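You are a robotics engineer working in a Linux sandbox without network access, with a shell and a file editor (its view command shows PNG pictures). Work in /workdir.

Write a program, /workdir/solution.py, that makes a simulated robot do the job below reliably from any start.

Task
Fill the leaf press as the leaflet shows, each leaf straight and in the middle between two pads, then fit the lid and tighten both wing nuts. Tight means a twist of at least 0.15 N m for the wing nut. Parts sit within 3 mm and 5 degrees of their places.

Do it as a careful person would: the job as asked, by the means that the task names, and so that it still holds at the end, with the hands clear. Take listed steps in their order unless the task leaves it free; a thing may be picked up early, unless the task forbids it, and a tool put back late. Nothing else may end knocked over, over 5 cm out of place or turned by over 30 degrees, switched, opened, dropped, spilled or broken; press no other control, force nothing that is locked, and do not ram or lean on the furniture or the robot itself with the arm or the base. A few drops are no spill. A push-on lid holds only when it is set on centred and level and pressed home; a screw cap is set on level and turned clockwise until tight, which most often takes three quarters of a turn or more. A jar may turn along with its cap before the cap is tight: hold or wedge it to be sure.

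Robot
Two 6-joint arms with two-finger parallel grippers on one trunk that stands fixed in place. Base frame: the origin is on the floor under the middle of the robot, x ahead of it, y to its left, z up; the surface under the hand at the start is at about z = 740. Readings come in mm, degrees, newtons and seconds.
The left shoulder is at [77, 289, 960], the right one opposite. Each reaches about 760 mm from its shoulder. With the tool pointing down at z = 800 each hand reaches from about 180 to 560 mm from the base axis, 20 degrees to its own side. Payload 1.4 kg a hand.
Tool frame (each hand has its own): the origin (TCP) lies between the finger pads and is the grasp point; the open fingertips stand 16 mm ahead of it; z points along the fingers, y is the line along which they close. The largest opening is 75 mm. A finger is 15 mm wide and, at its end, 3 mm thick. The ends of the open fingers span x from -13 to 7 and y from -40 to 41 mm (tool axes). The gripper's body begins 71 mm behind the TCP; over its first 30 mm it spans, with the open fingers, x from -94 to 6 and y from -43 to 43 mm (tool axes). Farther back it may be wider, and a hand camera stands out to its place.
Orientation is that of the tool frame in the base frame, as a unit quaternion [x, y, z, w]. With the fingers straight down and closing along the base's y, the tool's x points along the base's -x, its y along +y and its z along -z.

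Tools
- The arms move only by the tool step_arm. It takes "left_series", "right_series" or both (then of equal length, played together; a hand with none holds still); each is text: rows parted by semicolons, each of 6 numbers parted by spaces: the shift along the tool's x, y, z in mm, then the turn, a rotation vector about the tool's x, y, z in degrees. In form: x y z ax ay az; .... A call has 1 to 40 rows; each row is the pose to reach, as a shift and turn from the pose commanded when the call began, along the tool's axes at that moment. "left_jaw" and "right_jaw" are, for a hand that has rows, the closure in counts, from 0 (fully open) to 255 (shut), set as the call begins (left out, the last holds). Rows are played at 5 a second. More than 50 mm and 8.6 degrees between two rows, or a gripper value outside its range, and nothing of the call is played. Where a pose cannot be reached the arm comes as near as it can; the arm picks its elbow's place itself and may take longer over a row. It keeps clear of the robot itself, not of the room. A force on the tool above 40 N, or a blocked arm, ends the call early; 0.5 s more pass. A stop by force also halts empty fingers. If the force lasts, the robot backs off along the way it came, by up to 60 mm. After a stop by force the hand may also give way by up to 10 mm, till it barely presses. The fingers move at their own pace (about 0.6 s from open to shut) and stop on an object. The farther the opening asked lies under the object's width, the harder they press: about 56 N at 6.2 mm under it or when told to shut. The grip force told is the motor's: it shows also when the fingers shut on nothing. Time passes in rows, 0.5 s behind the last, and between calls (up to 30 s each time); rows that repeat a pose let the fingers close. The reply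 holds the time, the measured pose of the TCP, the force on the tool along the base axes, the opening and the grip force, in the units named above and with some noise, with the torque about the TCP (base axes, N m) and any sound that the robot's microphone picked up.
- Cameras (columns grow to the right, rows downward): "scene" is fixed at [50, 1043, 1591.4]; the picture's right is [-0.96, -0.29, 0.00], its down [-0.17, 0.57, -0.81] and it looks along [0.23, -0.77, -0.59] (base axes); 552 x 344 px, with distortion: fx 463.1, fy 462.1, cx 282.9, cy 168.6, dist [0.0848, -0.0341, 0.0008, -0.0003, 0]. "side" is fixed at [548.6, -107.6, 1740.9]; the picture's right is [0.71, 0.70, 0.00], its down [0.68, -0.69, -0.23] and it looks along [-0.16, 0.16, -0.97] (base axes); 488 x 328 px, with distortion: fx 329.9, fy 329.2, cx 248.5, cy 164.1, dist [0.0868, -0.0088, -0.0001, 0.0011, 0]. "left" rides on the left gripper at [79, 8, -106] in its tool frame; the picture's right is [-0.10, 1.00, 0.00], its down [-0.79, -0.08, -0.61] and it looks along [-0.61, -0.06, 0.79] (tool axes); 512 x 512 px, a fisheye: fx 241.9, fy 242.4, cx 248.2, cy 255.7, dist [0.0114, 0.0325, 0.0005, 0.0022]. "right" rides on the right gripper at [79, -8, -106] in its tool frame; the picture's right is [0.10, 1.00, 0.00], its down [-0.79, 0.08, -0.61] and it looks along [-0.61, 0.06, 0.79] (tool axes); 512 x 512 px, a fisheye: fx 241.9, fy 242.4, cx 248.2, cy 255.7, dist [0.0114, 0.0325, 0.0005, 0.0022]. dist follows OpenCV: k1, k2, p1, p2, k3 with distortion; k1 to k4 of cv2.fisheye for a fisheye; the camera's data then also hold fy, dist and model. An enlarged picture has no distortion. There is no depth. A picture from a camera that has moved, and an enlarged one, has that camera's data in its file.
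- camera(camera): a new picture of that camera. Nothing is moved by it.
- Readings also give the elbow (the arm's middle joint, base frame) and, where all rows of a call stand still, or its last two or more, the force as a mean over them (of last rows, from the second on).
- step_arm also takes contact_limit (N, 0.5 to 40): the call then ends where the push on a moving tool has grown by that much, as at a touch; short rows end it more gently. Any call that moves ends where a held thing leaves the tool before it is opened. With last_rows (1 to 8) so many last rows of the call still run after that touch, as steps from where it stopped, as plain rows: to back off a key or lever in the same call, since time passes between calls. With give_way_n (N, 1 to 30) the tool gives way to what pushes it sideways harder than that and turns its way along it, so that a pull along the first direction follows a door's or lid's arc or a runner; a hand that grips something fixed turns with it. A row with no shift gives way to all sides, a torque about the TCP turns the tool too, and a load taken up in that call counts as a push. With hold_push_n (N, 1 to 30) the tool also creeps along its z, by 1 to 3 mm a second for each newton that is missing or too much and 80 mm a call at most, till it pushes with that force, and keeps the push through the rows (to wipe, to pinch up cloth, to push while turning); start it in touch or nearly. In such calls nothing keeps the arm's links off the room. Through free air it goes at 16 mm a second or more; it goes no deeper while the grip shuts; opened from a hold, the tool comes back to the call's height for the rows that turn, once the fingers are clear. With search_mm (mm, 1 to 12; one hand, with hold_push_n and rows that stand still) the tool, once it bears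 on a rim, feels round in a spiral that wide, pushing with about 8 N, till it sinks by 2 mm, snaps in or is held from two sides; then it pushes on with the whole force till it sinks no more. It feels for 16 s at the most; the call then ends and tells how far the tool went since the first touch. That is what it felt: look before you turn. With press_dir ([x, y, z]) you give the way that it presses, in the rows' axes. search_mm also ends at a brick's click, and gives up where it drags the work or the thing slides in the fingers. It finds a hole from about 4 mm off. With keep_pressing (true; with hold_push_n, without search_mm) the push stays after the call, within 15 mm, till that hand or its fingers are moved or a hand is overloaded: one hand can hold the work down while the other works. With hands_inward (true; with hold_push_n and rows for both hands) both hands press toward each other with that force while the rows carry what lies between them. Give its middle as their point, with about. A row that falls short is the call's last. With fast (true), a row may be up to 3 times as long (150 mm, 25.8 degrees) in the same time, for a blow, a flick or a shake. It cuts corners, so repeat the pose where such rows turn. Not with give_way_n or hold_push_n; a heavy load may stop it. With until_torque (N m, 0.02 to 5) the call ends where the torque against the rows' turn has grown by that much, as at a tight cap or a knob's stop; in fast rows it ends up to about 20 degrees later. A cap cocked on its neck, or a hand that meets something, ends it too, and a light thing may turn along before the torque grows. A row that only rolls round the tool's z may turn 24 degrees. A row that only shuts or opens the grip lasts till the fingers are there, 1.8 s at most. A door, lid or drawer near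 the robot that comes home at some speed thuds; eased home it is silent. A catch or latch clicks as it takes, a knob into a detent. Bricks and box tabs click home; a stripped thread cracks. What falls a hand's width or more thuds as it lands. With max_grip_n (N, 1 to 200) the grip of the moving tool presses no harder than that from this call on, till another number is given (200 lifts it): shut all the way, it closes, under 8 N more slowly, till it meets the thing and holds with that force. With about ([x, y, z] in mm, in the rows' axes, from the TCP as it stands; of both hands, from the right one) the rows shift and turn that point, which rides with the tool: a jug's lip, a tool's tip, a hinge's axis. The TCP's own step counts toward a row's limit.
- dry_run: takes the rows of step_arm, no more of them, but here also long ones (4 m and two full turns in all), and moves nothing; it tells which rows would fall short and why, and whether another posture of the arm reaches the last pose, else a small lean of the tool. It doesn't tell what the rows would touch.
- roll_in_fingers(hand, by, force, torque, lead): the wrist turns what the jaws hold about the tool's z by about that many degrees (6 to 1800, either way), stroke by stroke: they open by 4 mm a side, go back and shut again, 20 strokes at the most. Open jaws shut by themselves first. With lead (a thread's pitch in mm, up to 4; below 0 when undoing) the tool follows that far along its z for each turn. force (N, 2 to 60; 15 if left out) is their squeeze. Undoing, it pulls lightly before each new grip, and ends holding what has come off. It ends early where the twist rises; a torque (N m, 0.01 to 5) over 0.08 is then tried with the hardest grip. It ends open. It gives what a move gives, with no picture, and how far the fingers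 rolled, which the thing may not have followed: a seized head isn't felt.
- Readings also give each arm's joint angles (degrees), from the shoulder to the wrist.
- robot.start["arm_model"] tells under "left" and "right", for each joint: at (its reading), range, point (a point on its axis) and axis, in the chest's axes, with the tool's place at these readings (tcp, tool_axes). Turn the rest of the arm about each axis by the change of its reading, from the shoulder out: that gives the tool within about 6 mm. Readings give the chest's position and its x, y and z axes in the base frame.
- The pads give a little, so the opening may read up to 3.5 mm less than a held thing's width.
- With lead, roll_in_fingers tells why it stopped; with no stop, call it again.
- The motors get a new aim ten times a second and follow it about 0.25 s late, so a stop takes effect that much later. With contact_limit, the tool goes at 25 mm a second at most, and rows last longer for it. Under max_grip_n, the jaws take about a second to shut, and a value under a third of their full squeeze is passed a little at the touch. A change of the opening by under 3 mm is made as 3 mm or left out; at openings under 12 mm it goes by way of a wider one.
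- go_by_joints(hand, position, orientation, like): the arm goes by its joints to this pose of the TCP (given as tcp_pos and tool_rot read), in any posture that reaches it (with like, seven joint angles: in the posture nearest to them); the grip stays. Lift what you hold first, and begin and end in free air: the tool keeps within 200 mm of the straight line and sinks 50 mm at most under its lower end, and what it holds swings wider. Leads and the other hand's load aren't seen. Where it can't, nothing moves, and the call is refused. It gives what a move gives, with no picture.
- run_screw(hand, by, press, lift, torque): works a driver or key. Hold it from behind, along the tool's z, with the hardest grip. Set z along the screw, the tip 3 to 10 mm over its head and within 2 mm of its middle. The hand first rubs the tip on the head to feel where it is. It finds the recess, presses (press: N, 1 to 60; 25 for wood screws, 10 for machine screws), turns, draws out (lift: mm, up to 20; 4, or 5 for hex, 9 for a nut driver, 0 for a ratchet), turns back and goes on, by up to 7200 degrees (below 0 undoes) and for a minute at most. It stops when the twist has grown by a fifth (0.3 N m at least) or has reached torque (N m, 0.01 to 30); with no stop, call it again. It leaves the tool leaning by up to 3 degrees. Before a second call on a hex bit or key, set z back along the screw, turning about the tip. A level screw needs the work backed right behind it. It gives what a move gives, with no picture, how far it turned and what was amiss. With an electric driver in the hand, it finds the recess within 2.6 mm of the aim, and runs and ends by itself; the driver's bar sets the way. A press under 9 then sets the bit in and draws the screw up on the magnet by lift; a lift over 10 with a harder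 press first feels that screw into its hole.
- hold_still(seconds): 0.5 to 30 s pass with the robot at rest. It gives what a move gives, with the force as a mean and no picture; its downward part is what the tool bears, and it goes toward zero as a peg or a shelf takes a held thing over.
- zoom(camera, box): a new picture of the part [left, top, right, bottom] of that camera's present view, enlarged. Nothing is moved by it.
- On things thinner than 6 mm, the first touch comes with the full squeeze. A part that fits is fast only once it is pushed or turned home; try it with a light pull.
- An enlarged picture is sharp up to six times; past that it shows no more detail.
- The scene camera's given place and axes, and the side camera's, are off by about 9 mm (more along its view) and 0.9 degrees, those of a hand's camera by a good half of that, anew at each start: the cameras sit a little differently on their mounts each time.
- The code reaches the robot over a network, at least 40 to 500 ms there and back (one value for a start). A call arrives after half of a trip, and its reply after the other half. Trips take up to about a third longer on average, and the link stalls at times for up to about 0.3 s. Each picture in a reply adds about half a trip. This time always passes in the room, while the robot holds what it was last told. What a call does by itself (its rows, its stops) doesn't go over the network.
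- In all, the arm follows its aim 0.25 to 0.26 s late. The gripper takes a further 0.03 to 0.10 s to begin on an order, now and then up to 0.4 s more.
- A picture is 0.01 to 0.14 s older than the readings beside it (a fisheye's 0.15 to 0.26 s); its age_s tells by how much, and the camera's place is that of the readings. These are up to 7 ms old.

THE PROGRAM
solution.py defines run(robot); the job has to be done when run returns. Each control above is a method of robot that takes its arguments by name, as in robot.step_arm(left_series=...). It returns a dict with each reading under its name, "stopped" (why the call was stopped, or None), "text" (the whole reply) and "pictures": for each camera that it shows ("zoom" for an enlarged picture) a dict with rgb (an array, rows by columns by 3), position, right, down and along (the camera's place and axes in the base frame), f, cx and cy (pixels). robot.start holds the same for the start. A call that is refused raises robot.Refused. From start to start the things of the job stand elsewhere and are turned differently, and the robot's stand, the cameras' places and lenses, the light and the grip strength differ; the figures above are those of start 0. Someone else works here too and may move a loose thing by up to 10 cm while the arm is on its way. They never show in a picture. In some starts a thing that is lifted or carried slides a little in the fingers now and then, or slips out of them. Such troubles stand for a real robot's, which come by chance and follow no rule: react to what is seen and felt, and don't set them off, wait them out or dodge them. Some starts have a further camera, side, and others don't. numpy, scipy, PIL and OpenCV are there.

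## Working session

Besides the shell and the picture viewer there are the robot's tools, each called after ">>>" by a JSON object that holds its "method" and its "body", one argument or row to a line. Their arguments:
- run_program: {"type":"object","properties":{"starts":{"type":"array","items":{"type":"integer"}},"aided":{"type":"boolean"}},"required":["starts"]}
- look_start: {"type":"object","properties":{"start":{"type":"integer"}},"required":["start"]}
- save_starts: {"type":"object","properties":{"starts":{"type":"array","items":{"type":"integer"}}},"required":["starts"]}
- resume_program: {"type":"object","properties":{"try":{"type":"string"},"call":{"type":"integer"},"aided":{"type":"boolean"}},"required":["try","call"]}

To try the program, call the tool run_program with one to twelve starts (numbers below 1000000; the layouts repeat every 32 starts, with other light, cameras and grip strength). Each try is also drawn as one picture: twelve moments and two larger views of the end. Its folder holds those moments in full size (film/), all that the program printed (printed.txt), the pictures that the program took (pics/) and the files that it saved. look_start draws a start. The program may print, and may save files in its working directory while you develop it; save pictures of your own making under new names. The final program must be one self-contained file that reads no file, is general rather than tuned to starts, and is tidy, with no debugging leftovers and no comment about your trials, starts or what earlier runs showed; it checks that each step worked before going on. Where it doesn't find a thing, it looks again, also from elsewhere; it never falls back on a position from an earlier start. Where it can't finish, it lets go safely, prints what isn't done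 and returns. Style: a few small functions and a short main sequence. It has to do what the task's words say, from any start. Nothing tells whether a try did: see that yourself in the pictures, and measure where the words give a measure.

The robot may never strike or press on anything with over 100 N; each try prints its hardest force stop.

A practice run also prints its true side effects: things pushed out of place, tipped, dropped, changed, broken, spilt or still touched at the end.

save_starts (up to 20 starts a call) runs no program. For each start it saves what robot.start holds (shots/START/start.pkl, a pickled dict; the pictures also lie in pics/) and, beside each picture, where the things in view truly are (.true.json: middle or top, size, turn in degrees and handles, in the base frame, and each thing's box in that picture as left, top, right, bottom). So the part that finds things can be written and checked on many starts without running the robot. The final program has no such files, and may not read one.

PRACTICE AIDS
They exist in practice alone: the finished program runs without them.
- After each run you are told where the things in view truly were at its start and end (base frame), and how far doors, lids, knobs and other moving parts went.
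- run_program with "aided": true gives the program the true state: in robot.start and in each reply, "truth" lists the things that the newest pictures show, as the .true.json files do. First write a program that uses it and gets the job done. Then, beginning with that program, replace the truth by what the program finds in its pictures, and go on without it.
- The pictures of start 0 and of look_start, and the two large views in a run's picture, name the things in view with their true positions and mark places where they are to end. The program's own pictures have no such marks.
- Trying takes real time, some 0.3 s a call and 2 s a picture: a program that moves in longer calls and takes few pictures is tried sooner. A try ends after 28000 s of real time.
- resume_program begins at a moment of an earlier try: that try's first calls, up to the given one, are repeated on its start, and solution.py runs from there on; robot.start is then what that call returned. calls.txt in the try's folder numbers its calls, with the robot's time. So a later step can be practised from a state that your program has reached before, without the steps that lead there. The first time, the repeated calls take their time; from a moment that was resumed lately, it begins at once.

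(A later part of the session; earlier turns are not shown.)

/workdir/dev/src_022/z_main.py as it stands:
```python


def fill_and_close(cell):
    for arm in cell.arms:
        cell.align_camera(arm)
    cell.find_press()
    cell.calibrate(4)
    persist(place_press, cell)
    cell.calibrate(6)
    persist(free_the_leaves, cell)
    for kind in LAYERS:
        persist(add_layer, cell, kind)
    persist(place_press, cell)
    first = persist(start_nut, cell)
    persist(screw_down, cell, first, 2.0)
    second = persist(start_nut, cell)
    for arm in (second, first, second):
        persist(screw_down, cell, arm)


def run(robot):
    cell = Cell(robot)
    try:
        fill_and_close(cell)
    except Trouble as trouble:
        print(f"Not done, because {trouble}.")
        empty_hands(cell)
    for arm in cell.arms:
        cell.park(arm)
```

```bash
cd /workdir && cat src/d_arm.py
```

```text
# ---------------------------------------------------------------- arms

JOINTS = [0, 1, 3, 4, 5, 6]
OPEN = 75.0
DOWN = np.diag([-1.0, 1.0, -1.0, 1.0])
CRUISE = TABLE + 105
PLAY = 0.15
"""Half the backlash of the first joint."""
ERROR_SPREAD = np.r_[1.5, 2, 2, 3, 3, 4, np.tile([1.5, 1, 1, 1, 1, 0.3], 2), 1, 1, 1, 0.05, 1, 1, 1, 0.6, 0.6, 0.3]
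"""How large an arm's errors may be: each joint's offset, slope and bend, three sags, backlash, the hand's pose."""
MARGINS = np.array([3.0, 3.0, 14.0, 3.0, 3.0, 3.0])
GIVE = np.array([0.14, 0.33, 0.29, 0.23, 0.2, 0.16])
"""How far each joint trails its command through friction."""


def pointing(yaw=0.0, tilt=0.0, lean=0.0):
    """A hand that points down, tilted about its closing line and leaning across it."""
    return turn(z=yaw) @ turn(x=lean) @ turn(y=-tilt) @ DOWN


def hand_at(x, y, z, yaw=0.0, tilt=0.0):
    return shift(x, y, z) @ pointing(yaw, tilt)


def tips_at(x, y, z, yaw=0.0, tilt=0.0):
    """A hand whose fingertips are over x, y and reach down to z."""
    return hand_at(x, y, z + 5.75 * abs(np.sin(np.radians(tilt))), yaw, tilt) @ shift(z=-TIP)


class Arm:
    """One arm. All poses that go in and out are true ones, as far as its calibration knows."""

    def __init__(self, robot, side):
        self.robot, self.side, self.sign = robot, side, 1 if side == "left" else -1
        start, model = robot.start, robot.start["arm_model"][side]
        chest = frame(start["chest position"], start["chest axes"])
        self.rest = np.array(model["at"])[JOINTS]
        self.limits = np.array(model["range"])[JOINTS].T
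        self.pivots = carry(chest, np.array(model["point"])[JOINTS])
        axes = np.array(model["axis"])[JOINTS] @ chest[:3, :3].T
        self.axes = axes / norm(axes, axis=1)[:, None]
        self.rest_pose = chest @ frame(model["tcp"], model["tool_axes"])
        self.errors = np.zeros(len(ERROR_SPREAD))
        self.holding, self.source, self.slack, self.q = [], None, 0.0, self.rest
        self.note(start)
        self.aim, self.way = self.q, np.zeros(6)
        self.lens = start["pictures"][side]
        camera = frame(self.lens["position"], [self.lens[key] for key in ("right", "down", "along")])
        self.mount = inv(self.chain(self.q)[0]) @ camera

    # ------------------------------------------------------------ kinematics

    def chain(self, q):
        """The tool's nominal pose at these joint angles, and the joints' pivots and axes."""
        T, pivots, axes = np.eye(4), [], []
        for pivot, axis, angle in zip(self.pivots, self.axes, q - self.rest):
            pivots.append(T[:3, :3] @ pivot + T[:3, 3])
            axes.append(T[:3, :3] @ axis)
            step = turn(*(axis * angle))
            step[:3, 3] = pivot - step[:3, :3] @ pivot
            T = T @ step
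        return T @ self.rest_pose, np.array(pivots), np.array(axes)

    def error_terms(self, q, slack):
        """How much each entry of the error vector adds to each joint angle."""
        T, pivots, axes = self.chain(q)
        lever = (np.cross(carry(T, PALM.mean(0)) - pivots, -UP) * axes).sum(1) / 300
        away = np.radians(q - [30, 45, 75, 55, 90, 0])
        sag, play = np.diag(lever)[:, 1:4], np.eye(6)[:, :1] * slack / PLAY
        return np.c_[np.eye(6), np.diag(np.sin(away)), np.diag(1 - np.cos(away)), sag, play]

    def joint_errors(self, q, slack):
        return self.error_terms(q, slack) @ self.errors[:-6] + np.eye(6)[0] * slack

    def true_pose(self, q, slack=0.0):
        return self.chain(q + self.joint_errors(q, slack))[0] @ from_six(self.errors[-6:])

    def nominal_joints(self, T, q, limits=(-360, 360)):
        """Joint angles near q that bring the nominal tool to T, and how far it then misses."""
        last = np.inf
        for _ in range(25):
            now, pivots, axes = self.chain(q)
            miss = np.r_[T[:3, 3] - now[:3, 3], 3 * now[:3, :3] @ to_six(inv(now) @ T)[3:]]
            if norm(miss) < 0.02 or abs(last - norm(miss)) < 0.05:
                break
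            last = norm(miss)
            slope = np.c_[np.radians(np.cross(axes, now[:3, 3] - pivots)), 3 * axes].T
            step = np.linalg.solve(slope.T @ slope + 0.01 * np.eye(6), slope.T @ miss)
            q = np.clip(q + step * min(1, 40 / abs(step).max()), *limits)
        return q, norm(miss)

    def solve(self, T, near=None, room=0.4, slack=0.0):
        """The joint angles that truly reach T with some room to their limits, or None."""
        limits = self.limits + room * np.array([MARGINS, -MARGINS])
        T = T @ inv(from_six(self.errors[-6:]))
        q = self.first_guess(T) if near is None else near
        for _ in range(2):
            errors = self.joint_errors(q, slack)
            q, miss = self.nominal_joints(T, q + errors, limits + errors)
            q = q - errors
            if miss > 0.5:
                return None
        return q

    def first_guess(self, T):
        """A posture that faces T and has the wrist rolled about right."""
        facing = carry(self.rest_pose, PALM.mean(0))
        swing = wrap(self.bearing(carry(T, PALM.mean(0))) - self.bearing(facing))
        q = np.r_[self.rest[0] + swing * self.axes[0, 2], 45, 80, 45, 90, self.rest[5]]
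        now, _, axes = self.chain(q)
        roll = wrap(np.degrees(np.arctan2(T[1, 1], T[0, 1]) - np.arctan2(now[1, 1], now[0, 1])))
        q[5] = wrap(q[5] + roll * np.sign(axes[5, 2]))
        return q

    def bearing(self, point):
        """The direction in which a point lies from the arm's foot."""
        return np.degrees(np.arctan2(*(point[:2] - self.pivots[0, :2])[::-1]))

    def distance(self, point):
        return norm(point[:2] - self.pivots[0, :2])

    # ------------------------------------------------------------ moving

    def note(self, reply, path=()):
        """Takes this arm's readings from a reply."""
        side = self.side
        reading = shift(*reply[side + "_tcp_pos"])
        reading[:3, :3] = Rotation.from_quat(reply[side + "_tool_rot"]).as_matrix()
        q = self.nominal_joints(reading, np.array(reply[side + "_joint angles"])[JOINTS])[0]
        for step in np.diff([self.q[0], *(posture[0] for posture in path if abs(posture[0] - q[0]) > 0.6), q[0]]):
            self.slack = np.clip(self.slack - step, -PLAY, PLAY)
        self.q, self.reply = q, reply
        self.width = reply[side + "_gripper_width"]
        self.force = np.array(reply[side + "_ft_force"])
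        self.moment = np.array(reply[side + "_moment"])

    @property
    def pose(self):
        return self.true_pose(self.q, self.slack)

    def rows(self, postures):
        """Rows for step_arm that lead each joint by as much as it trails."""
        origin, anchor, row, rows = inv(self.chain(self.aim + GIVE * self.way)[0]), self.aim, np.zeros(6), []
        for q in postures:
            moves = abs(q - anchor) > 0.06
            self.way, anchor = np.where(moves, np.sign(q - anchor), self.way), np.where(moves, q, anchor)
            before, row = row, to_six(origin @ self.chain(q + GIVE * self.way)[0])
            if norm(row[3:] - before[3:]) > 180:
                row[3:] *= 1 - 360 / norm(row[3:])
            rows.append(" ".join(f"{x:.2f}" for x in row))
        self.aim = postures[-1]
        return ";".join(rows)

    def step(self, path, **options):
        """One call of step_arm. Returns how far the hand is then off its aim."""
        try:
            self.note(self.robot.step_arm(**{self.side + "_series": self.rows(path)}, **options), path)
        except self.robot.Refused as refusal:
            self.aim = self.q
            raise Trouble(f"a move was refused: {refusal}") from refusal
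        return norm(to_six(inv(self.chain(self.aim)[0]) @ self.chain(self.q)[0]) * [1, 1, 1, 2, 2, 2])

    def play(self, postures, width=None, **options):
        """Runs through these joint postures, five a second, and waits for the arm. Returns why it stopped, or None."""
        if width is not None and not self.holding:
            options[self.side + "_jaw"] = int(round(255 * (1 - np.clip(width / OPEN, 0, 1))))
        for first in range(0, len(postures), 40):
            behind = self.step(postures[first:first + 40], **options)
            for _ in range(3):
                if behind > 7 and not self.reply["stopped"]:
                    before, behind = behind, self.step([self.aim] * 3)
                    if before - behind < 1:
                        break
            if self.reply["stopped"] or behind > 30:
                self.aim = self.q
                return self.reply["stopped"] or "the arm fell short"
        return None

    def run(self, postures, width=None):
        """The same for a move that nothing should stop."""
        stopped = self.play(postures, width)
        if stopped:
            raise Trouble(f"the {self.side} arm was stopped: {stopped}")

    def swing(self, start, goal, step=35.0):
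        """Postures from one to another, evenly spaced in the joints."""
        probes = [self.chain(start + (goal - start) * share)[0] for share in np.linspace(0, 1, 9)]
        moves = np.array([to_six(inv(a) @ b) for a, b in zip(probes, probes[1:])])
        count = int(8 * max(norm(moves[:, :3], axis=1).max() / step, norm(moves[:, 3:], axis=1).max() / 7.3)) + 1
        return [start + (goal - start) * (i + 1) / count for i in range(count)]

    def line(self, start, T, step=12.0):
        """Postures along a straight line to T, or None where some of it is out of reach."""
        q, begin = start, self.true_pose(start, self.slack)
        move = to_six(inv(begin) @ T)
        count = int(max(norm(move[:3]) / step, norm(move[3:]) / 7)) + 1
        postures = []
        for i in range(count):
            q = self.solve(between(begin, T, (i + 1) / count), q, slack=self.slack)
            if q is None:
                return None
            postures.append(q)
        return postures

    def slide(self, T, step=12.0, width=None, **options):
        """Moves along a straight line from where the hand is. Returns why it stopped, or None."""
        self.aim = self.q
        postures = self.line(self.q, T, step)
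        if postures is None:
            raise Trouble(f"the {self.side} hand cannot reach its aim")
        return self.play(postures + postures[-1:], width, **options)

    def settle(self, T, within=0.8, tries=5):
        """Comes down to T in free air, again and again from the same side, until the hand is there."""
        goal = self.solve(T, self.q, slack=-PLAY)
        above = None if goal is None else self.solve(shift(z=5) @ T, goal, room=0.1, slack=-PLAY)
        if above is None:
            raise Trouble(f"the {self.side} hand cannot reach its aim")
        run_up = np.r_[-0.45, (np.sign(above - goal) * np.maximum(abs(above - goal), 0.45))[1:]]
        approach = [goal + run_up * share for share in (1, 0.7, 0.45, 0.27, 0.14, 0.05, 0, 0)]
        for attempt in range(tries):
            self.aim = self.q if attempt == 0 else (self.aim + self.q) / 2
            self.run(self.swing(self.q, approach[0], step=12) + approach)
            self.slack = -PLAY
            if norm(to_six(inv(T) @ self.pose) * [1, 1, 0.6, 0.4, 0.4, 1]) < within:
                break

    def travel(self, T, width=None, height=CRUISE):
        """Goes to T by way of a height at which it clears everything on the table."""
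        goal = self.solve(T)
        if goal is None:
            raise Trouble(f"the {self.side} hand cannot reach its aim")
        self.aim = self.q
        rise, drop = self.climb(self.pose, self.q, height, bend=35), self.climb(T, goal, height, bend=35)
        self.run(rise)
        self.run(self.swing(self.aim, (drop or [goal])[-1]) + drop[-2::-1] + [goal, goal], width)

    def climb(self, T, q, height, step=20.0, room=0.7, bend=0.0):
        """Postures that lift the hand from T to a height.

        At the end of its reach it draws back as it rises, and after the first step also to keep the elbow bent.
        """
        postures = []
        inward = self.pivots[0, :2] - T[:2, 3]
        while T[2, 3] < height - 1:
            rise = min(step, height - T[2, 3])
            ways = (shift(*(back * rise * inward / norm(inward)), rise) @ T for back in (0, 0.25, 0.5, 1))
            best = None
            for raised in ways:
                higher = self.solve(raised, q, room)
                if higher is not None:
                    best = raised, higher
                    if not postures or higher[2] > min(bend, q[2]):
                        break
            if best is None:
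                break
            T, q = best
            postures.append(q)
        return postures

    def rise(self, height, width=None):
        """Lifts the hand by so much, as straight as its reach allows. The fingers get a head start."""
        self.aim = self.q
        postures = self.climb(self.pose, self.q, self.pose[2, 3] + height, step=8.0)
        self.run(postures if width is None else [self.q] + postures, width)

    def over(self, T, height):
        """The pose that the hand has when it has risen from T by so much."""
        q = self.solve(T)
        if q is None:
            raise Trouble(f"the {self.side} hand cannot reach its aim")
        return self.true_pose(([q] + self.climb(T, q, T[2, 3] + height, room=1.05))[-1])

    def reaches(self, *poses, room=1.25):
        q = None
        for T in poses:
            q = self.solve(T, q, room)
            if q is None:
                return False
        return True

    def can_grasp(self, T, spare=7):
        """Whether the hand reaches T with a little to spare, as a closer look may show the thing farther out."""
        return self.reaches(T, shift(*level(0, 0, 0, self.bearing(T[:3, 3]))[:2, 0] * spare, 10) @ T)

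    def grip(self, force):
        """Shuts the fingers and waits until they hold."""
        self.play([self.aim] * (4 if force > 8 else 14), 0, max_grip_n=force)

    def take(self, force, load):
        """Grips a thing, given as points in the tool frame, and notes where it came from."""
        self.grip(force)
        self.holding, self.source = [load], self.pose

    def release(self, width=OPEN):
        self.holding, self.source = [], None
        self.play([self.aim] * 3, width)

    def let_fall(self, width, height):
        """Lets go and rises in one move, since the fingers' motion shakes the arm and would let it sink."""
        self.holding, self.source = [], None
        self.rise(height, width)

    # ------------------------------------------------------------ the hand's camera

    def blockers(self):
        """What hides the table from a camera: the hand and what it holds."""
        pieces = [finger_solid(self.width, -1), finger_solid(self.width, 1), PALM, *self.holding]
        return [carry(self.pose, piece) for piece in pieces]

    def face(self, point, distance, yaw=0.0, tilt=0.0):
        """Points the open hand at a place from a distance, as nearly turned and tilted as asked as it can."""
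        tilts = sorted(np.r_[tilt, np.arange(-24, 50, 8)], key=lambda other: abs(other - tilt - 1))
        for farther, share, tilt in product((0, 40), (1, 0.5, 0), tilts):
            T = hand_at(*point, self.bearing(point) + yaw * share, tilt) @ shift(z=-distance - farther)
            if self.reaches(T):
                return self.travel(T, OPEN)
        raise Trouble(f"the {self.side} hand cannot get near enough to look")

    def look(self):
        picture = self.robot.camera(camera=self.side)["pictures"][self.side]
        return View(picture, self.pose @ self.mount, self.blockers())

    def look_closely(self, points, margin=10.0, blockers=()):
        """An enlarged picture that shows these points."""
        wide = View(self.lens, self.pose @ self.mount)
        uv = wide.pixels(points)
        room = margin / wide.mm_per_pixel(points)[:, None]
        low, high = np.maximum((uv - room).min(0), 30), np.minimum((uv + room).max(0), wide.size - 30)
        middle, half = (low + high) / 2, np.maximum((high - low) / 2, 42)
        corners = np.clip(np.r_[middle - half, middle + half], 0, wide.size.min())
        picture = self.robot.zoom(camera=self.side, box=[int(x) for x in corners])["pictures"]["zoom"]
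        return View(picture, self.pose @ self.mount, [*self.blockers(), *blockers])

    def find_fingers(self):
        """Where the fingers show up, against where they should."""
        shape = Shape("finger", loops=[finger_outline(self.width, sign) for sign in (-1, 1)])
        view = View(self.look_closely(carry(self.pose, shape.points), margin=14).lens, self.mount)
        guesses = [shift(x, y) for x in (0, -6, 6) for y in (0, -8, 8)]
        return best_fit(view, shape, guesses, [8, 8, 8, 0.3, 0.3, 0.3], enough=1)

    def measure_load(self, shape, guess, spread=(8, 3, 5, 4, 10, 4), view=None):
        """The pose of the held part in the hand, from a new picture unless one is given."""
        T = self.pose @ guess
        view = view or self.look_closely(carry(T, shape.points), margin=14)
        view = View(view.lens, self.pose @ self.mount, self.blockers()[:3])
        guesses = [T @ shift(x, 0, z) @ turn(y=pitch) for pitch, z, x in product((0, -8, 8), (0, -5), (0, -7, 7))]
        fits = best_fit(view, shape, [T], spread, reach=1.2), best_fit(view, shape, guesses, spread, reach=5)
        found = max(fits, key=lambda found: found.score + 0.4 * found.share("hole"))
        if found.score < 0.7:
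            raise Trouble(f"the {self.side} hand does not hold the part as it should")
        held = inv(self.pose) @ found.pose
        self.holding = [carry(held, shape.points)]
        return held


class Calibration:
    """Works out both arms' errors from all sightings of parts that lie level at a known height."""

    NOISE = np.diag([0.3, 0.3, 0.5, 0.3, 0.25, 0.1]) ** 2

    def __init__(self, arms):
        self.arms, self.marks, self.sightings = arms, [], []

    def new_mark(self, pose):
        self.marks.append(pose)
        return len(self.marks) - 1

    def add(self, arm, mark, found):
        """Takes in one sighting of a mark and returns the level pose that it gives."""
        weight = np.linalg.cholesky(inv(4 * inv(found.firmness + 1e-3 * np.eye(6)) + self.NOISE)).T
        seen = inv(arm.pose) @ found.pose
        self.sightings.append((arm, arm.q, arm.slack, mark, seen, weight))
        for _ in range(3):
            self.improve()
        off = to_six(inv(self.marks[mark]) @ arm.pose @ seen)
        free = [0, 1, 2, 5]
        x, y, z, yaw = np.linalg.lstsq(np.r_[weight[:, free], [[0, 0, 1, 0]]], np.r_[weight @ off, 0], rcond=None)[0]
        return self.marks[mark] @ level(x, y, z, yaw)

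    def improve(self):
        """One step of robust least squares over the errors and the marks' places."""
        count = len(ERROR_SPREAD)
        stiffness = np.r_[np.tile(ERROR_SPREAD ** -2, 2), np.full(3 * len(self.marks), 1e-4)]
        normal = np.diag(stiffness)
        pull = -stiffness * np.r_[self.arms[0].errors, self.arms[1].errors, np.zeros(3 * len(self.marks))]
        for arm, q, slack, mark, seen, weight in self.sightings:
            hand, pivots, axes = arm.chain(q + arm.joint_errors(q, slack))
            part, back = hand @ from_six(arm.errors[-6:]) @ seen, self.marks[mark][:3, :3].T
            pivots, axes = np.r_[pivots, [hand[:3, 3]] * 3], np.r_[axes, hand[:3, :3].T]
            turns = np.r_[back @ np.radians(np.cross(axes, part[:3, 3] - pivots)).T, back @ axes.T]
            shifts = np.r_[back @ hand[:3, :3], np.zeros((3, 3))]
            slope = np.zeros((6, len(pull)))
            first = self.arms.index(arm) * count
            slope[:, first:first + count] = np.c_[turns[:, :6] @ arm.error_terms(q, slack), shifts, turns[:, 6:]]
            slope[[0, 1, 5], 2 * count + 3 * mark + np.arange(3)] = -1
            slope, misfit = weight @ slope, weight @ to_six(inv(self.marks[mark]) @ part)
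            trust = 1 / np.sqrt(1 + misfit @ misfit / 25)
            normal += trust * slope.T @ slope
            pull -= trust * slope.T @ misfit
        step = np.linalg.solve(normal, pull)
        for arm, change in zip(self.arms, step[:2 * count].reshape(2, -1)):
            arm.errors = arm.errors + change
        self.marks = [T @ level(x, y, 0, yaw) for T, (x, y, yaw) in zip(self.marks, step[2 * count:].reshape(-1, 3))]
```

```bash
cd /workdir && cat src/c_vision.py
```

```text
# ---------------------------------------------------------------- pictures

class View:
    """A picture together with the best known pose of the camera that took it."""

    def __init__(self, picture, camera, blockers=()):
        self.lens, self.camera = picture, camera
        self.rgb = cv2.GaussianBlur(picture["rgb"].astype(np.float32), (0, 0), 0.7)
        self.size = np.array(self.rgb.shape[1::-1])
        self.blind = self.cover(blockers, grow=3)
        if picture.get("model") == "fisheye":
            self.blind |= cv2.dilate((self.rgb.max(-1) < 8).astype(np.uint8), np.ones((5, 5)))

    def pixels(self, points):
        X = carry(inv(self.camera), points)
        lens = self.lens
        if lens.get("model") == "fisheye":
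            radius = np.hypot(X[..., 0], X[..., 1]) + 1e-9
            angle = np.minimum(np.arctan2(radius, X[..., 2]), 1.5)
            scale = angle * np.polyval([*lens["dist"][::-1], 1], angle ** 2) / radius
        else:
            scale = 1 / np.maximum(X[..., 2], 5)
        return X[..., :2] * scale[..., None] * [lens["f"], lens.get("fy", lens["f"])] + [lens["cx"], lens["cy"]]

    def ground(self, uv, z):
        """The point at this height that a pixel of an enlarged picture shows."""
        ray = self.camera[:3, :3] @ np.r_[(uv - [self.lens["cx"], self.lens["cy"]]) / self.lens["f"], 1]
        return self.camera[:3, 3] + ray * (z - self.camera[2, 3]) / ray[2]

    def ring(self, points):
        """Those corners of a convex piece that make up its silhouette, in order."""
        X = carry(inv(self.camera), points)
        flat = X[:, :2] / np.maximum(X[:, 2:], 5)
        return cv2.convexHull(flat.astype(np.float32), returnPoints=False)[:, 0]

    def cover(self, pieces, grow=0):
        """The pixels that these convex pieces cover."""
        mask = np.zeros(self.rgb.shape[:2], np.uint8)
        for piece in pieces:
            outline = self.pixels(along_ring(piece[self.ring(piece)], 4)[0])
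            cv2.fillPoly(mask, [np.round(np.clip(outline, -9999, 9999)).astype(np.int32)], 1)
        return cv2.dilate(mask, np.ones((2 * grow + 1, 2 * grow + 1))) if grow else mask

    def within(self, uv, margin=2):
        return np.all((uv >= margin) & (uv <= self.size - 1 - margin), axis=-1)

    def sees(self, uv):
        return self.within(uv) & (sample(self.blind, uv, cv2.INTER_NEAREST) == 0)

    def mm_per_pixel(self, points):
        X = carry(inv(self.camera), points)
        return (norm(X, axis=-1) if self.lens.get("model") == "fisheye" else X[..., 2]) / self.lens["f"]


def sample(image, uv, mode=cv2.INTER_LINEAR):
    grid = np.atleast_3d(uv if uv.ndim == 3 else uv[None]).astype(np.float32)
    values = cv2.remap(image, grid, None, mode, borderMode=cv2.BORDER_REPLICATE)
    return values if uv.ndim == 3 else values[0]


def along_ring(corners, spacing, closed=True):
    """Evenly spaced points on a polygon, and its direction at each."""
    corners = np.r_[corners, corners[:1]] if closed else corners
    steps = np.diff(corners, axis=0)
    lengths = norm(steps, axis=1) + 1e-9
    ends = np.cumsum(lengths)
    count = max(12, int(ends[-1] / spacing))
    at = (np.arange(count) + 0.5) * ends[-1] / count
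    side = np.searchsorted(ends, at)
    direction = steps[side] / lengths[side, None]
    return corners[side + 1] - direction * (ends[side] - at)[:, None], direction


def outline(view, shape, T):
    """Points on the shape's visible outline: place on the part, pixel, outward normal and kind."""
    posts = view.cover([carry(T, post) for post in shape.posts], grow=2)
    solids = view.cover([carry(T, solid) for solid in shape.solids])
    found = []
    for kind, pieces in (("solid", shape.solids), ("loop", shape.loops), ("hole", shape.holes), ("post", shape.posts)):
        for piece in pieces:
            corners = piece[view.ring(carry(T, piece))] if kind in ("solid", "post") else piece
            points, direction = along_ring(corners, shape.spacing, closed=shape.material != "finger")
            uv = view.pixels(carry(T, points))
            tangent = view.pixels(carry(T, points + 0.1 * direction)) - uv
            area = cv2.contourArea(uv.astype(np.float32), oriented=True) * (-1 if kind == "hole" else 1)
            normal = np.sign(area) * tangent[:, ::-1] * [1, -1] / (norm(tangent, axis=1)[:, None] + 1e-9)
            keep = view.sees(uv)
            if kind != "post":
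                keep &= sample(posts, uv, cv2.INTER_NEAREST) == 0
            if kind == "solid":
                keep &= sample(solids, uv + 2.5 * normal, cv2.INTER_NEAREST) == 0
            kinds = np.where((kind == "post") & (points[:, 2] > BOLT_TOP - 1), "tip", kind)
            found.append((points[keep], uv[keep], normal[keep], kinds[keep]))
    return [np.concatenate(column) for column in zip(*found)]


def find_edges(view, ink, uv, normal, posts, reach):
    """How far along each normal the outline really lies, in pixels, and whether it shows at all.

    Without an ink any change of colour counts. Bare steel begins where the colour behind it first ends.
    """
    steps = np.arange(-np.ceil(reach) - 1.5, np.ceil(reach) + 1.6, 0.5)
    grid = uv[:, None] + steps[None, :, None] * normal[:, None]
    tint = sample(view.rgb, grid) @ np.array([[1.5, -1.5, 0], [0, 1, -1], [0.12, 0.12, 0.12]]).T
    if ink is None:
        drop = norm(tint[:, :-4] - tint[:, 4:], axis=2)
    else:
        profile = sample(ink, grid)
        change = np.minimum(norm(tint - tint[:, -1:], axis=2), 40)
        profile[posts] = np.maximum.accumulate(change[:, ::-1], axis=1)[posts, ::-1]
        drop = profile[:, :-4] - profile[:, 4:]
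    steps = steps[2:-2]
    best = np.clip(np.argmax(drop * np.exp(-0.4 * (steps / reach) ** 2), axis=1), 1, len(steps) - 2)
    before, peak, after = (drop[np.arange(len(best)), best + i] for i in (-1, 0, 1))
    offset = steps[best] + np.clip(0.25 * (before - after) / np.minimum(before - 2 * peak + after, -1e-3), -0.5, 0.5)
    return offset, (peak > 6) & (peak >= np.maximum(before, after) - 1)


class Fit:
    """A part's fitted pose, the share of its visible outline that matched, and that share by kind."""

    def __init__(self, pose, matched=(), kinds=(), firmness=None, roughness=1.0):
        self.pose, self.matched, self.kinds = pose, np.asarray(matched, bool), np.asarray(kinds)
        self.firmness, self.roughness = firmness, roughness
        self.score = self.matched.sum() / max(len(self.matched), 40)

    def share(self, kind):
        chosen = self.matched[self.kinds == kind] if len(self.kinds) else self.matched
        return chosen.sum() / max(len(chosen), 8)


def fit(view, shape, guess, spread, reach=6.0):
    """Moves the shape from the guess until its outline lies on the edges in the picture.

    spread tells how far the guess may be off, along and about the part's own axes.
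    """
    ink = INKS[shape.material](*np.moveaxis(view.rgb, -1, 0)).astype(np.float32) if shape.material in INKS else None
    unshaded = np.minimum(ink, 35) if shape.material == "wood" else ink
    v, spread = np.zeros(6), np.array(spread, float)
    for search in np.maximum(np.r_[np.geomspace(max(reach, 1.0), 1.0, 6), 0.7, 0.7], 2 * shape.slop):
        points, uv, normal, kinds = outline(view, shape, guess @ from_six(v))
        if len(points) < 15:
            return Fit(guess)
        scale = view.mm_per_pixel(carry(guess @ from_six(v), points))
        pixel = np.median(scale)
        edges = unshaded if search > 1.5 else ink
        offset, shows = find_edges(view, edges, uv, normal, np.isin(kinds, ("post", "tip")), max(search / pixel, 2))
        usable = shows & ((search < 3.6) | np.isin(kinds, ("solid", "loop")))
        target = uv + offset[:, None] * normal

        def misfit(v):
            return ((view.pixels(carry(guess @ from_six(v), points)) - target) * normal).sum(1) * scale

        noise = max(search / 5, 0.4 * pixel, shape.slop)
        for _ in range(4):
            error = misfit(v)
            slope = np.array([misfit(v + 0.01 * unit) - error for unit in np.eye(6)]).T / 0.01
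            weight = usable / (1 + (error / noise) ** 2) / (1.5 * noise) ** 2
            firmness = slope.T @ (slope * weight[:, None])
            v -= np.linalg.solve(firmness + np.diag(spread ** -2), slope.T @ (weight * error) + v / spread ** 2)
    error = np.where(shows, abs(misfit(v)), 9)
    matched = error < max(0.6, 1.1 * pixel, shape.slop)
    return Fit(guess @ from_six(v), matched, kinds, firmness, np.minimum(error, 1).mean())


def best_fit(view, shape, guesses, spread, reach=6.0, enough=0.93):
    """The best of the fits from several guesses; a good one ends the search."""
    best = Fit(guesses[0])
    for guess in guesses:
        best = max(best, fit(view, shape, guess, spread, reach), key=lambda found: found.score)
        if best.score >= enough:
            break
    return best


def fit_bolts(view, top, height, ends):
    """The pose of the press by its bare bolts, given the pose of the top layer, which has some play on them."""
    view.blind |= view.cover([carry(top, circle(x, HOLE_RADIUS + 0.8, height)) for x in ends])
    shape, guess = Shape("pad", posts=bolts(height, ends)), flattened(top, height * UP, TABLE + FEET + height)
    fits = [fit(view, shape, guess @ shift(x, y), (2, 2, 1.2, 0.2, 0.2, 0.7), reach=2.5)
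            for x, y in ((0, 0), (-2, 0), (2, 0), (0, -2), (0, 2))]
    return max(fits, key=lambda found: found.share("tip") + found.score - 0.03 * apart(found.pose, guess))


def leaf_colour(view, shape, T):
    """The colour of the leaf that is seen at this pose."""
    r, g, _ = np.median(view.rgb[view.cover([carry(T, 0.7 * shape.points)]) > view.blind], axis=0)
    return "red" if r > 1.45 * g else "green" if r < 0.92 * g else "yellow"


def nearby(T, distance, angle, roll=0.0):
    """T and some poses round it."""
    places = [(0, 0), (1, 0), (-1, 0), (0, 1), (0, -1), (1, 1), (-1, -1), (1, -1), (-1, 1)]
    poses = [T] + [T @ level(x * distance, y * distance, 0, yaw) for x, y in places for yaw in (-angle, angle)]
    return poses + ([T @ shift(z=z) @ turn(x=x) for z in (0, -8) for x in (-roll, roll)] if roll else [])


# ---------------------------------------------------------------- the table from above

CELL = 2.0
AREA = np.stack(np.meshgrid(np.arange(110, 820, CELL), np.arange(-480, 620, CELL), indexing="ij"), axis=-1)


def from_above(view, height):
    """The picture as a map of the plane at this height over the table, and where that map is valid."""
    points = np.dstack([AREA, np.full(AREA.shape[:2], TABLE + height)])
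    uv = view.pixels(points)
    sight = points - view.camera[:3, 3]
    steep = -sight[..., 2] > 0.33 * norm(sight, axis=-1)
    return sample(view.rgb, uv), view.sees(uv) & steep


def stencil(corners, yaw, radius, grow=0):
    """A flat outline, turned by yaw, as a mask on the map's cells."""
    mask = np.zeros((2 * radius + 1, 2 * radius + 1), np.uint8)
    cells = carry(turn(z=yaw), corners)[:, 1::-1] / CELL + radius
    cv2.fillPoly(mask, [np.round(cells * 16).astype(np.int32)], 1, shift=4)
    return (cv2.dilate(mask, disc(grow / CELL)) if grow else mask).astype(np.float32)


def disc(radius):
    size = 2 * int(round(radius)) + 1
    return cv2.getStructuringElement(cv2.MORPH_ELLIPSE, (size, size))


def spot_flat(view, kind, height, bleached=False):
    """Rough poses of the flat parts of a kind that lie about this high over the table, best first."""
    rgb, valid = from_above(view, height + kind.thickness)
    own = colour_mask(kind.shape.material, rgb) | (bleached & colour_mask("pad", rgb))
    table = colour_mask("table", rgb)
    inside = np.where(own, 1, np.where(table, -1, -0.3)).astype(np.float32) * valid
    outside = np.where(own, -1, np.where(table, 1, -0.1)).astype(np.float32) * valid
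    radius = int((norm(kind.corners[:, :2], axis=1).max() + 20) / CELL)
    best, best_yaw = np.full(own.shape, -1, np.float32), np.zeros(own.shape)
    for yaw in np.arange(0, 180, 6):
        body = stencil(kind.corners, yaw, radius)
        rim = stencil(kind.corners, yaw, radius, 16) - stencil(kind.corners, yaw, radius, 6)
        filled = cv2.filter2D(inside, -1, body / body.sum(), borderType=cv2.BORDER_CONSTANT)
        clear = cv2.filter2D(outside, -1, rim / rim.sum(), borderType=cv2.BORDER_CONSTANT)
        score = np.where((filled > 0.3) & (clear > (-0.2 if kind.is_leaf else 0.15)), 0.65 * filled + 0.35 * clear, -1)
        best_yaw[score > best] = yaw
        best = np.maximum(best, score)
    poses = []
    while len(poses) < 5 and best.max() > 0.35:
        cell = np.unravel_index(np.argmax(best), best.shape)
        poses.append(level(*AREA[cell], TABLE + height, best_yaw[cell]))
        best[covered(poses[-1], *abs(kind.corners[:, :2]).max(0) + 22)] = -1
    return poses


def spot_nuts(view, press):
    """Rough places of nuts that lie on the table."""
    view.blind |= view.cover([carry(press, box(HALF_LENGTH + 6, HALF_WIDTH, 0, BOLT_TOP + 22))], grow=2)
    rgb, valid = from_above(view, 7)
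    table = colour_mask("table", rgb) | ~valid
    brass = cv2.morphologyEx((colour_mask("brass", rgb) & valid).astype(np.uint8), cv2.MORPH_CLOSE, disc(2))
    count, labels, stats, _ = cv2.connectedComponentsWithStats(brass)
    places = []
    for label in range(1, count):
        if 60 < stats[label, cv2.CC_STAT_AREA] * CELL ** 2 < 900:
            middle = AREA[labels == label].mean(0)
            distance = norm(AREA - middle, axis=-1)
            if distance[labels == label].max() < 30 and table[(distance > 24) & (distance < 36)].mean() > 0.35:
                places.append(np.r_[middle, TABLE])
    return places


def brass_middle(view, place):
    """The pixel in the middle of what looks like brass near a place."""
    uv = view.pixels(place + 8 * UP)
    brass = colour_mask("brass", view.rgb) & ~colour_mask("wood", view.rgb) & (view.blind == 0)
    rows, columns = np.nonzero(cv2.morphologyEx(brass.astype(np.uint8), cv2.MORPH_OPEN, disc(2)))
    for radius in (42, 26, 26):
        near = np.hypot(columns - uv[0], rows - uv[1]) * view.mm_per_pixel(place) < radius
        if near.sum() >= 30:
            uv = np.array([columns[near].mean(), rows[near].mean()])
    return uv


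def fit_nut(view, place, yaw=0.0):
    """The nut that stands or lies near this place, which is on the surface that bears it."""
    best = Fit(shift(*place))
    for uv in (brass_middle(view, place), view.pixels(place + 8 * UP)):
        for tilt, period in ((0, 180), (NUT_ON_SIDE, 360)):
            middle = carry(turn(x=tilt), [0, 0, 9])
            resting = shift(-middle[0], -middle[1], -lowest(turn(x=tilt), NUT.points)) @ turn(x=tilt)
            x, y, _ = view.ground(uv, place[2] + middle[2] + resting[2, 3])
            guesses = [level(x, y, place[2], yaw + more) for more in range(0, period, 20)]
            found = best_fit(view, nut_shape(resting), guesses, [6, 6, 3, 1, 1, 20], reach=4, enough=0.97)
            found.pose = found.pose @ resting
            best = max(best, found, key=lambda found: found.score)
            if best.score > 0.9:
                return best
    return best


def cells_of(points):
    index = np.round((np.asarray(points)[..., :2] - AREA[0, 0]) / CELL).astype(int)
    return tuple(np.moveaxis(np.clip(index, 0, np.array(AREA.shape[:2]) - 1), -1, 0))


def covered(T, half_length, half_width):
    """The map's cells under a level rectangle."""
    return (abs((AREA - T[:2, 3]) @ T[:2, :2]) < [half_length, half_width]).all(-1)


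class Chart:
    """A map that tells where the table is bare, apart from the press."""

    def __init__(self):
        self.bare = np.zeros(AREA.shape[:2], bool)
        self.steepness = np.zeros(AREA.shape[:2])

    def update(self, view, press):
        rgb, valid = from_above(view, 10)
        points = np.dstack([AREA, np.full(valid.shape, TABLE + 10)])
        sight = view.camera[:3, 3] - points
        steepness = sight[..., 2] / norm(sight, axis=-1)
        behind_press = sample(view.cover([carry(press, box(HALF_LENGTH + 6, HALF_WIDTH + 6, 0, BOLT_TOP + 6))], grow=2),
                              view.pixels(points), cv2.INTER_NEAREST) > 0
        steepness[behind_press] = 0.1
        fresh = valid & (steepness > np.minimum(self.steepness, 0.9))
        self.bare[fresh] = (colour_mask("table", rgb) | behind_press)[fresh]
        self.steepness[fresh] = steepness[fresh]

    def taken(self):
        return cv2.morphologyEx((~self.bare).astype(np.uint8), cv2.MORPH_OPEN, np.ones((2, 2)))

    def places(self, half_length, half_width, yaws, press=None):
        """Rows of x, y and yaw for a part of this size, with its distance to the nearest thing or table edge."""
        taken = self.taken() | (press is not None and covered(press, HALF_LENGTH, HALF_WIDTH))
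        room = cv2.distanceTransform(1 - taken, cv2.DIST_L2, 5) * CELL
        body = np.array(list(product(np.linspace(-1, 1, 11) * half_length, np.linspace(-1, 1, 5) * half_width, [0])))
        middles, rows = AREA[::5, ::5].reshape(-1, 2), []
        for yaw in yaws:
            least = room[cells_of(middles[:, None] + carry(turn(z=yaw), body)[:, :2])].min(1)
            rows.append(np.c_[middles, np.full(len(middles), yaw), least][least > 11])
        return np.vstack(rows)

    def heights(self, press=None):
        """How high the hand's body has to stay over each cell. What is large and at the back may rise steeply."""
        large = cv2.morphologyEx(self.taken(), cv2.MORPH_OPEN, disc(20))
        run = np.cumprod(large[::-1], axis=0)[::-1]
        heights = 18 * self.taken() + 1.6 * np.cumsum(run, axis=0) * CELL * (run.sum(0) * CELL < 300)
        if press is not None:
            heights[covered(press, HALF_LENGTH, HALF_WIDTH)] = BOLT_TOP + 12
        return TABLE + 3 + cv2.dilate(heights.astype(np.float32), disc(6))
```

```bash
cd /workdir && cat src/e_cell.py src/z_main.py
```

```text
# ---------------------------------------------------------------- the workplace

LOOKOUTS = [(390, 350), (570, 340), (390, 120), (570, 120), (390, -110), (570, -120), (400, -300)]
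"""Places to look at; together their pictures cover what the hands can reach."""
CALIBRATION_VIEWS = [(0, 10), (-80, 0), (40, 25), (80, 0), (-40, 20), (0, 35)]
ROUGHLY = (20, 20, 12, 10, 8, 10)


class Cell:
    """Both arms and what is known of the table and the press."""

    def __init__(self, robot):
        self.arms = self.left, self.right = Arm(robot, "left"), Arm(robot, "right")
        self.calibration, self.chart = Calibration(self.arms), Chart()
        self.press, self.lid, self.layers, self.leaf_flip, self.nuts = None, None, [], 0, {}
        self.parked, self.steadying, self.misses, self.lost = set(), None, 0, None

    @property
    def filling(self):
        """How high the next layer will lie over the underside of the press."""
        return BOARD + sum(kind.thickness for kind in self.layers)

    @property
    def stack(self):
        """The height of the top layer that is as large as the press."""
        return self.filling - (LEAF if self.layers and self.layers[-1].is_leaf else 0)

    def other(self, arm):
        return self.right if arm is self.left else self.left

    def park(self, arm):
        if arm not in self.parked:
            self.let_go(arm)
            arm.travel(hand_at(290, arm.sign * 400, 930, arm.sign * 15), OPEN)
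            self.parked.add(arm)

    def use(self, arm):
        """Gives the table to one arm."""
        self.park(self.other(arm))
        self.let_go(arm)
        self.parked.discard(arm)
        return arm

    def let_go(self, arm):
        if arm is self.steadying:
            self.steadying = None
            arm.release()
            arm.slide(shift(z=35) @ arm.pose @ shift(z=-45))

    def by_distance(self, point):
        return sorted(self.arms, key=lambda arm: arm.distance(point))

    def nearest_arm(self, point):
        return self.by_distance(point)[0]

    def lookouts(self, side):
        """Wide pictures from one place after another, beginning on the given side."""
        for x, y in sorted(LOOKOUTS, key=lambda place: round(abs(place[1] - 110 - 230 * side) / 100)):
            arm = self.use(self.nearest_arm(np.array([x, y])))
            arm.face(np.array([x, y, TABLE]), 200)
            view = arm.look()
            if self.press is not None:
                self.chart.update(view, self.press)
            yield arm, view

    def survey(self):
        self.chart = Chart()
        for _ in self.lookouts(side=1):
            pass

    # ------------------------------------------------------------ finding parts

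    def sight(self, arm, kind, guess, margin=16, known=False):
        """Looks closely at a flat part. Returns its pose, or None if it is not there.

        Unless the part is known to be there, its holes or its colour have to tell that it is the right one.
        """
        view = arm.look_closely(carry(guess, kind.shape.points), margin)
        if kind.is_leaf:
            ways = guess, guess @ shift(8) @ turn(z=180)
            fits = [best_fit(view, kind.shape, nearby(T, 5, 4), ROUGHLY) for T in ways]
            found = max(fits, key=lambda found: found.score - found.roughness)
            right = found.score > 0.75 and leaf_colour(view, kind.shape, found.pose) == kind.shape.material
        else:
            found = best_fit(view, kind.shape, nearby(guess, 8, 4, roll=15), ROUGHLY, reach=8)
            right = found.score > 0.75 and (known or found.share("hole") > 0.3) and not self.is_other(kind, found.pose)
        if not right:
            return None
        return found.pose if tilt_of(found.pose) > 4.5 else flattened(found.pose)

    def locate(self, kind, hint=None):
        """Finds a loose part of this kind, where it was last or else anywhere; of several it takes the nearest."""
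        for arm, guess, margin in self.candidates(kind, hint):
            pose = self.sight(arm, kind, guess, margin)
            if pose is not None:
                return shift(z=max(TABLE - lowest(pose, kind.corners * [1, 1, 0]), 0)) @ pose
        raise Trouble(f"no loose {kind.name} is to be seen")

    def candidates(self, kind, hint):
        """Places where such a part may lie, each with the arm whose camera is on it and a margin for the doubt."""
        if hint is not None:
            arm = self.use(self.nearest_arm(hint[:3, 3]))
            arm.face(hint[:3, 3], 130)
            yield arm, hint, 30
            view = arm.look()
            guesses = [T for height in (REST - 4, 35, 52) for T in self.spot(view, kind, height)]
            yield from ((arm, T, 16) for T in sorted(guesses, key=lambda T: apart(T, hint)) if apart(T, hint) < 130)
        for height, bleached in ((REST - 4, False), (35, False), (REST - 4, True)):
            for arm, view in self.lookouts(kind.side):
                for guess in sorted(self.spot(view, kind, height, bleached), key=lambda T: T[0, 3]):
                    yield arm, guess, 16

    def spot(self, view, kind, height, bleached=False):
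        guesses = spot_flat(view, kind, height, bleached)
        return [T for T in guesses if height > REST or kind.is_leaf or apart(T, self.press) > 30]

    def is_other(self, kind, pose):
        """Whether what looks like a loose pad or lid at this pose is in fact the press, or the lid instead of a pad."""
        off = to_six(inv(self.press) @ pose)
        stacked = norm(off[:2]) < 15 and off[2] < self.stack - 1 and tilt_of(pose) < 5
        return stacked or kind is BLOTTER and self.lid is not None and apart(pose, self.lid) < 25

    # ------------------------------------------------------------ the press

    def fit_stack(self, arm, margin=14, hidden=()):
        """A close picture of where the press is thought to be, and the fit of its outline."""
        shape = top_shape(self.stack)
        blockers = [*hidden, *(self.steadying.blockers() if self.steadying not in (None, arm) else [])]
        view = arm.look_closely(carry(self.press, np.vstack([shape.points, *bolts(BOARD)])), margin, blockers)
        found = best_fit(view, shape, nearby(self.press, 9, 4), (15, 15, 8, 3, 3, 8), reach=8, enough=0.88)
        if self.layers and (abs(found.pose[2, 3] - TABLE - FEET) > 12 or tilt_of(found.pose) > 6):
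            found = Fit(self.press)
        return view, found

    def sight_press(self, arm, mark=None, margin=14):
        """Measures the press where it is thought to be. Returns the picture, or None if it is not there."""
        view, found = self.fit_stack(arm, margin)
        if found.score < 0.7:
            return None
        top, bare = found.pose, [x for x in ENDS if x not in self.nuts]
        if self.layers:
            found = fit_bolts(view, top, self.stack, bare) if bare else Fit(top)
        if max(found.share("post"), found.share("tip")) < 0.5 or self.layers and found.share("tip") < 0.5:
            if self.layers != LAYERS:
                return None
            self.press = flattened(top, FULL * UP, TABLE + FEET + FULL)
            return view
        if mark is None:
            mark = self.calibration.new_mark(flattened(found.pose, height=TABLE + FEET))
        self.press = self.calibration.add(arm, mark, found)
        view.camera = arm.pose @ arm.mount
        return view

    def find_press(self):
        """Searches the table for the press."""
        top = BLOTTER if top_shape(self.stack).material == "pad" else LID
        known = self.press
        for bleached in (False, True):
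            for arm, view in self.lookouts(BASE.side):
                for guess in spot_flat(view, top, FEET + self.stack - top.thickness, bleached):
                    self.press = flattened(guess, height=TABLE + FEET)
                    if known is not None and abs(wrap(yaw_of(guess) - yaw_of(known))) > 90:
                        self.press = self.press @ turn(z=180)
                    if self.sight_press(arm, margin=22) is not None:
                        return
                    self.press = known
        raise Trouble("the press is not to be seen")

    def check_press(self, arm):
        """Measures the press afresh from above; searches for it if it has been moved."""
        for _ in range(3):
            self.use(arm).face(self.press[:3, 3] + self.stack * UP, 95)
            view = self.sight_press(arm)
            if view is not None:
                return view
            self.find_press()
        raise Trouble("the press cannot be measured")

    # ------------------------------------------------------------ calibration

    def align_camera(self, arm):
        """Finds out how the hand's camera really sits, from where it sees the fingers."""
        fits = []
        for x, y in ((400, 130), (420, 20), (400, 260), (480, 130)):
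            self.use(arm).face(np.array([x, arm.sign * y, TABLE]), 150)
            fits.append(arm.find_fingers())
            if len(fits) > 1 and max(found.score for found in fits) > 0.93:
                break
        arm.mount = inv(max(fits, key=lambda found: found.score).pose) @ arm.mount

    def calibrate(self, views):
        """Learns both arms' errors from seeing the press in several postures."""
        mark = self.calibration.new_mark(flattened(self.press, height=TABLE + FEET))
        for arm in sorted(self.arms, key=lambda arm: arm in self.parked):
            for yaw, tilt in CALIBRATION_VIEWS[:views]:
                self.use(arm).face(self.press[:3, 3], 115, yaw, tilt)
                if self.sight_press(arm, mark, margin=28) is None:
                    self.find_press()
                    mark = len(self.calibration.marks) - 1


def clears(hand, heights):
    """Whether the hand's body stays off everything on the table."""
    points = carry(hand, HULL)
    return (points[:, 2] > heights[cells_of(points)]).all()


def fill_and_close(cell):
    for arm in cell.arms:
        persist(Cell.align_camera, cell, arm)
    persist(Cell.find_press, cell, tries=2)
    persist(Cell.calibrate, cell, 4)
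    persist(Cell.survey, cell)
    persist(place_press, cell)
    persist(Cell.calibrate, cell, 6)
    persist(free_the_leaves, cell)
    for kind in LAYERS:
        persist(add_layer, cell, kind)
    persist(add_nuts, cell, tries=8)
    first, second = cell.nuts
    persist(tighten, cell, first, SNUG_TURNS)
    persist(tighten, cell, second)
    persist(tighten, cell, first)


def run(robot):
    cell = Cell(robot)
    try:
        fill_and_close(cell)
    except Trouble as trouble:
        print(f"Not done, because {trouble}.")
        empty_hands(cell)
    for arm in sorted(cell.arms, key=lambda arm: arm is cell.steadying):
        with suppress(Trouble):
            cell.park(arm)
```

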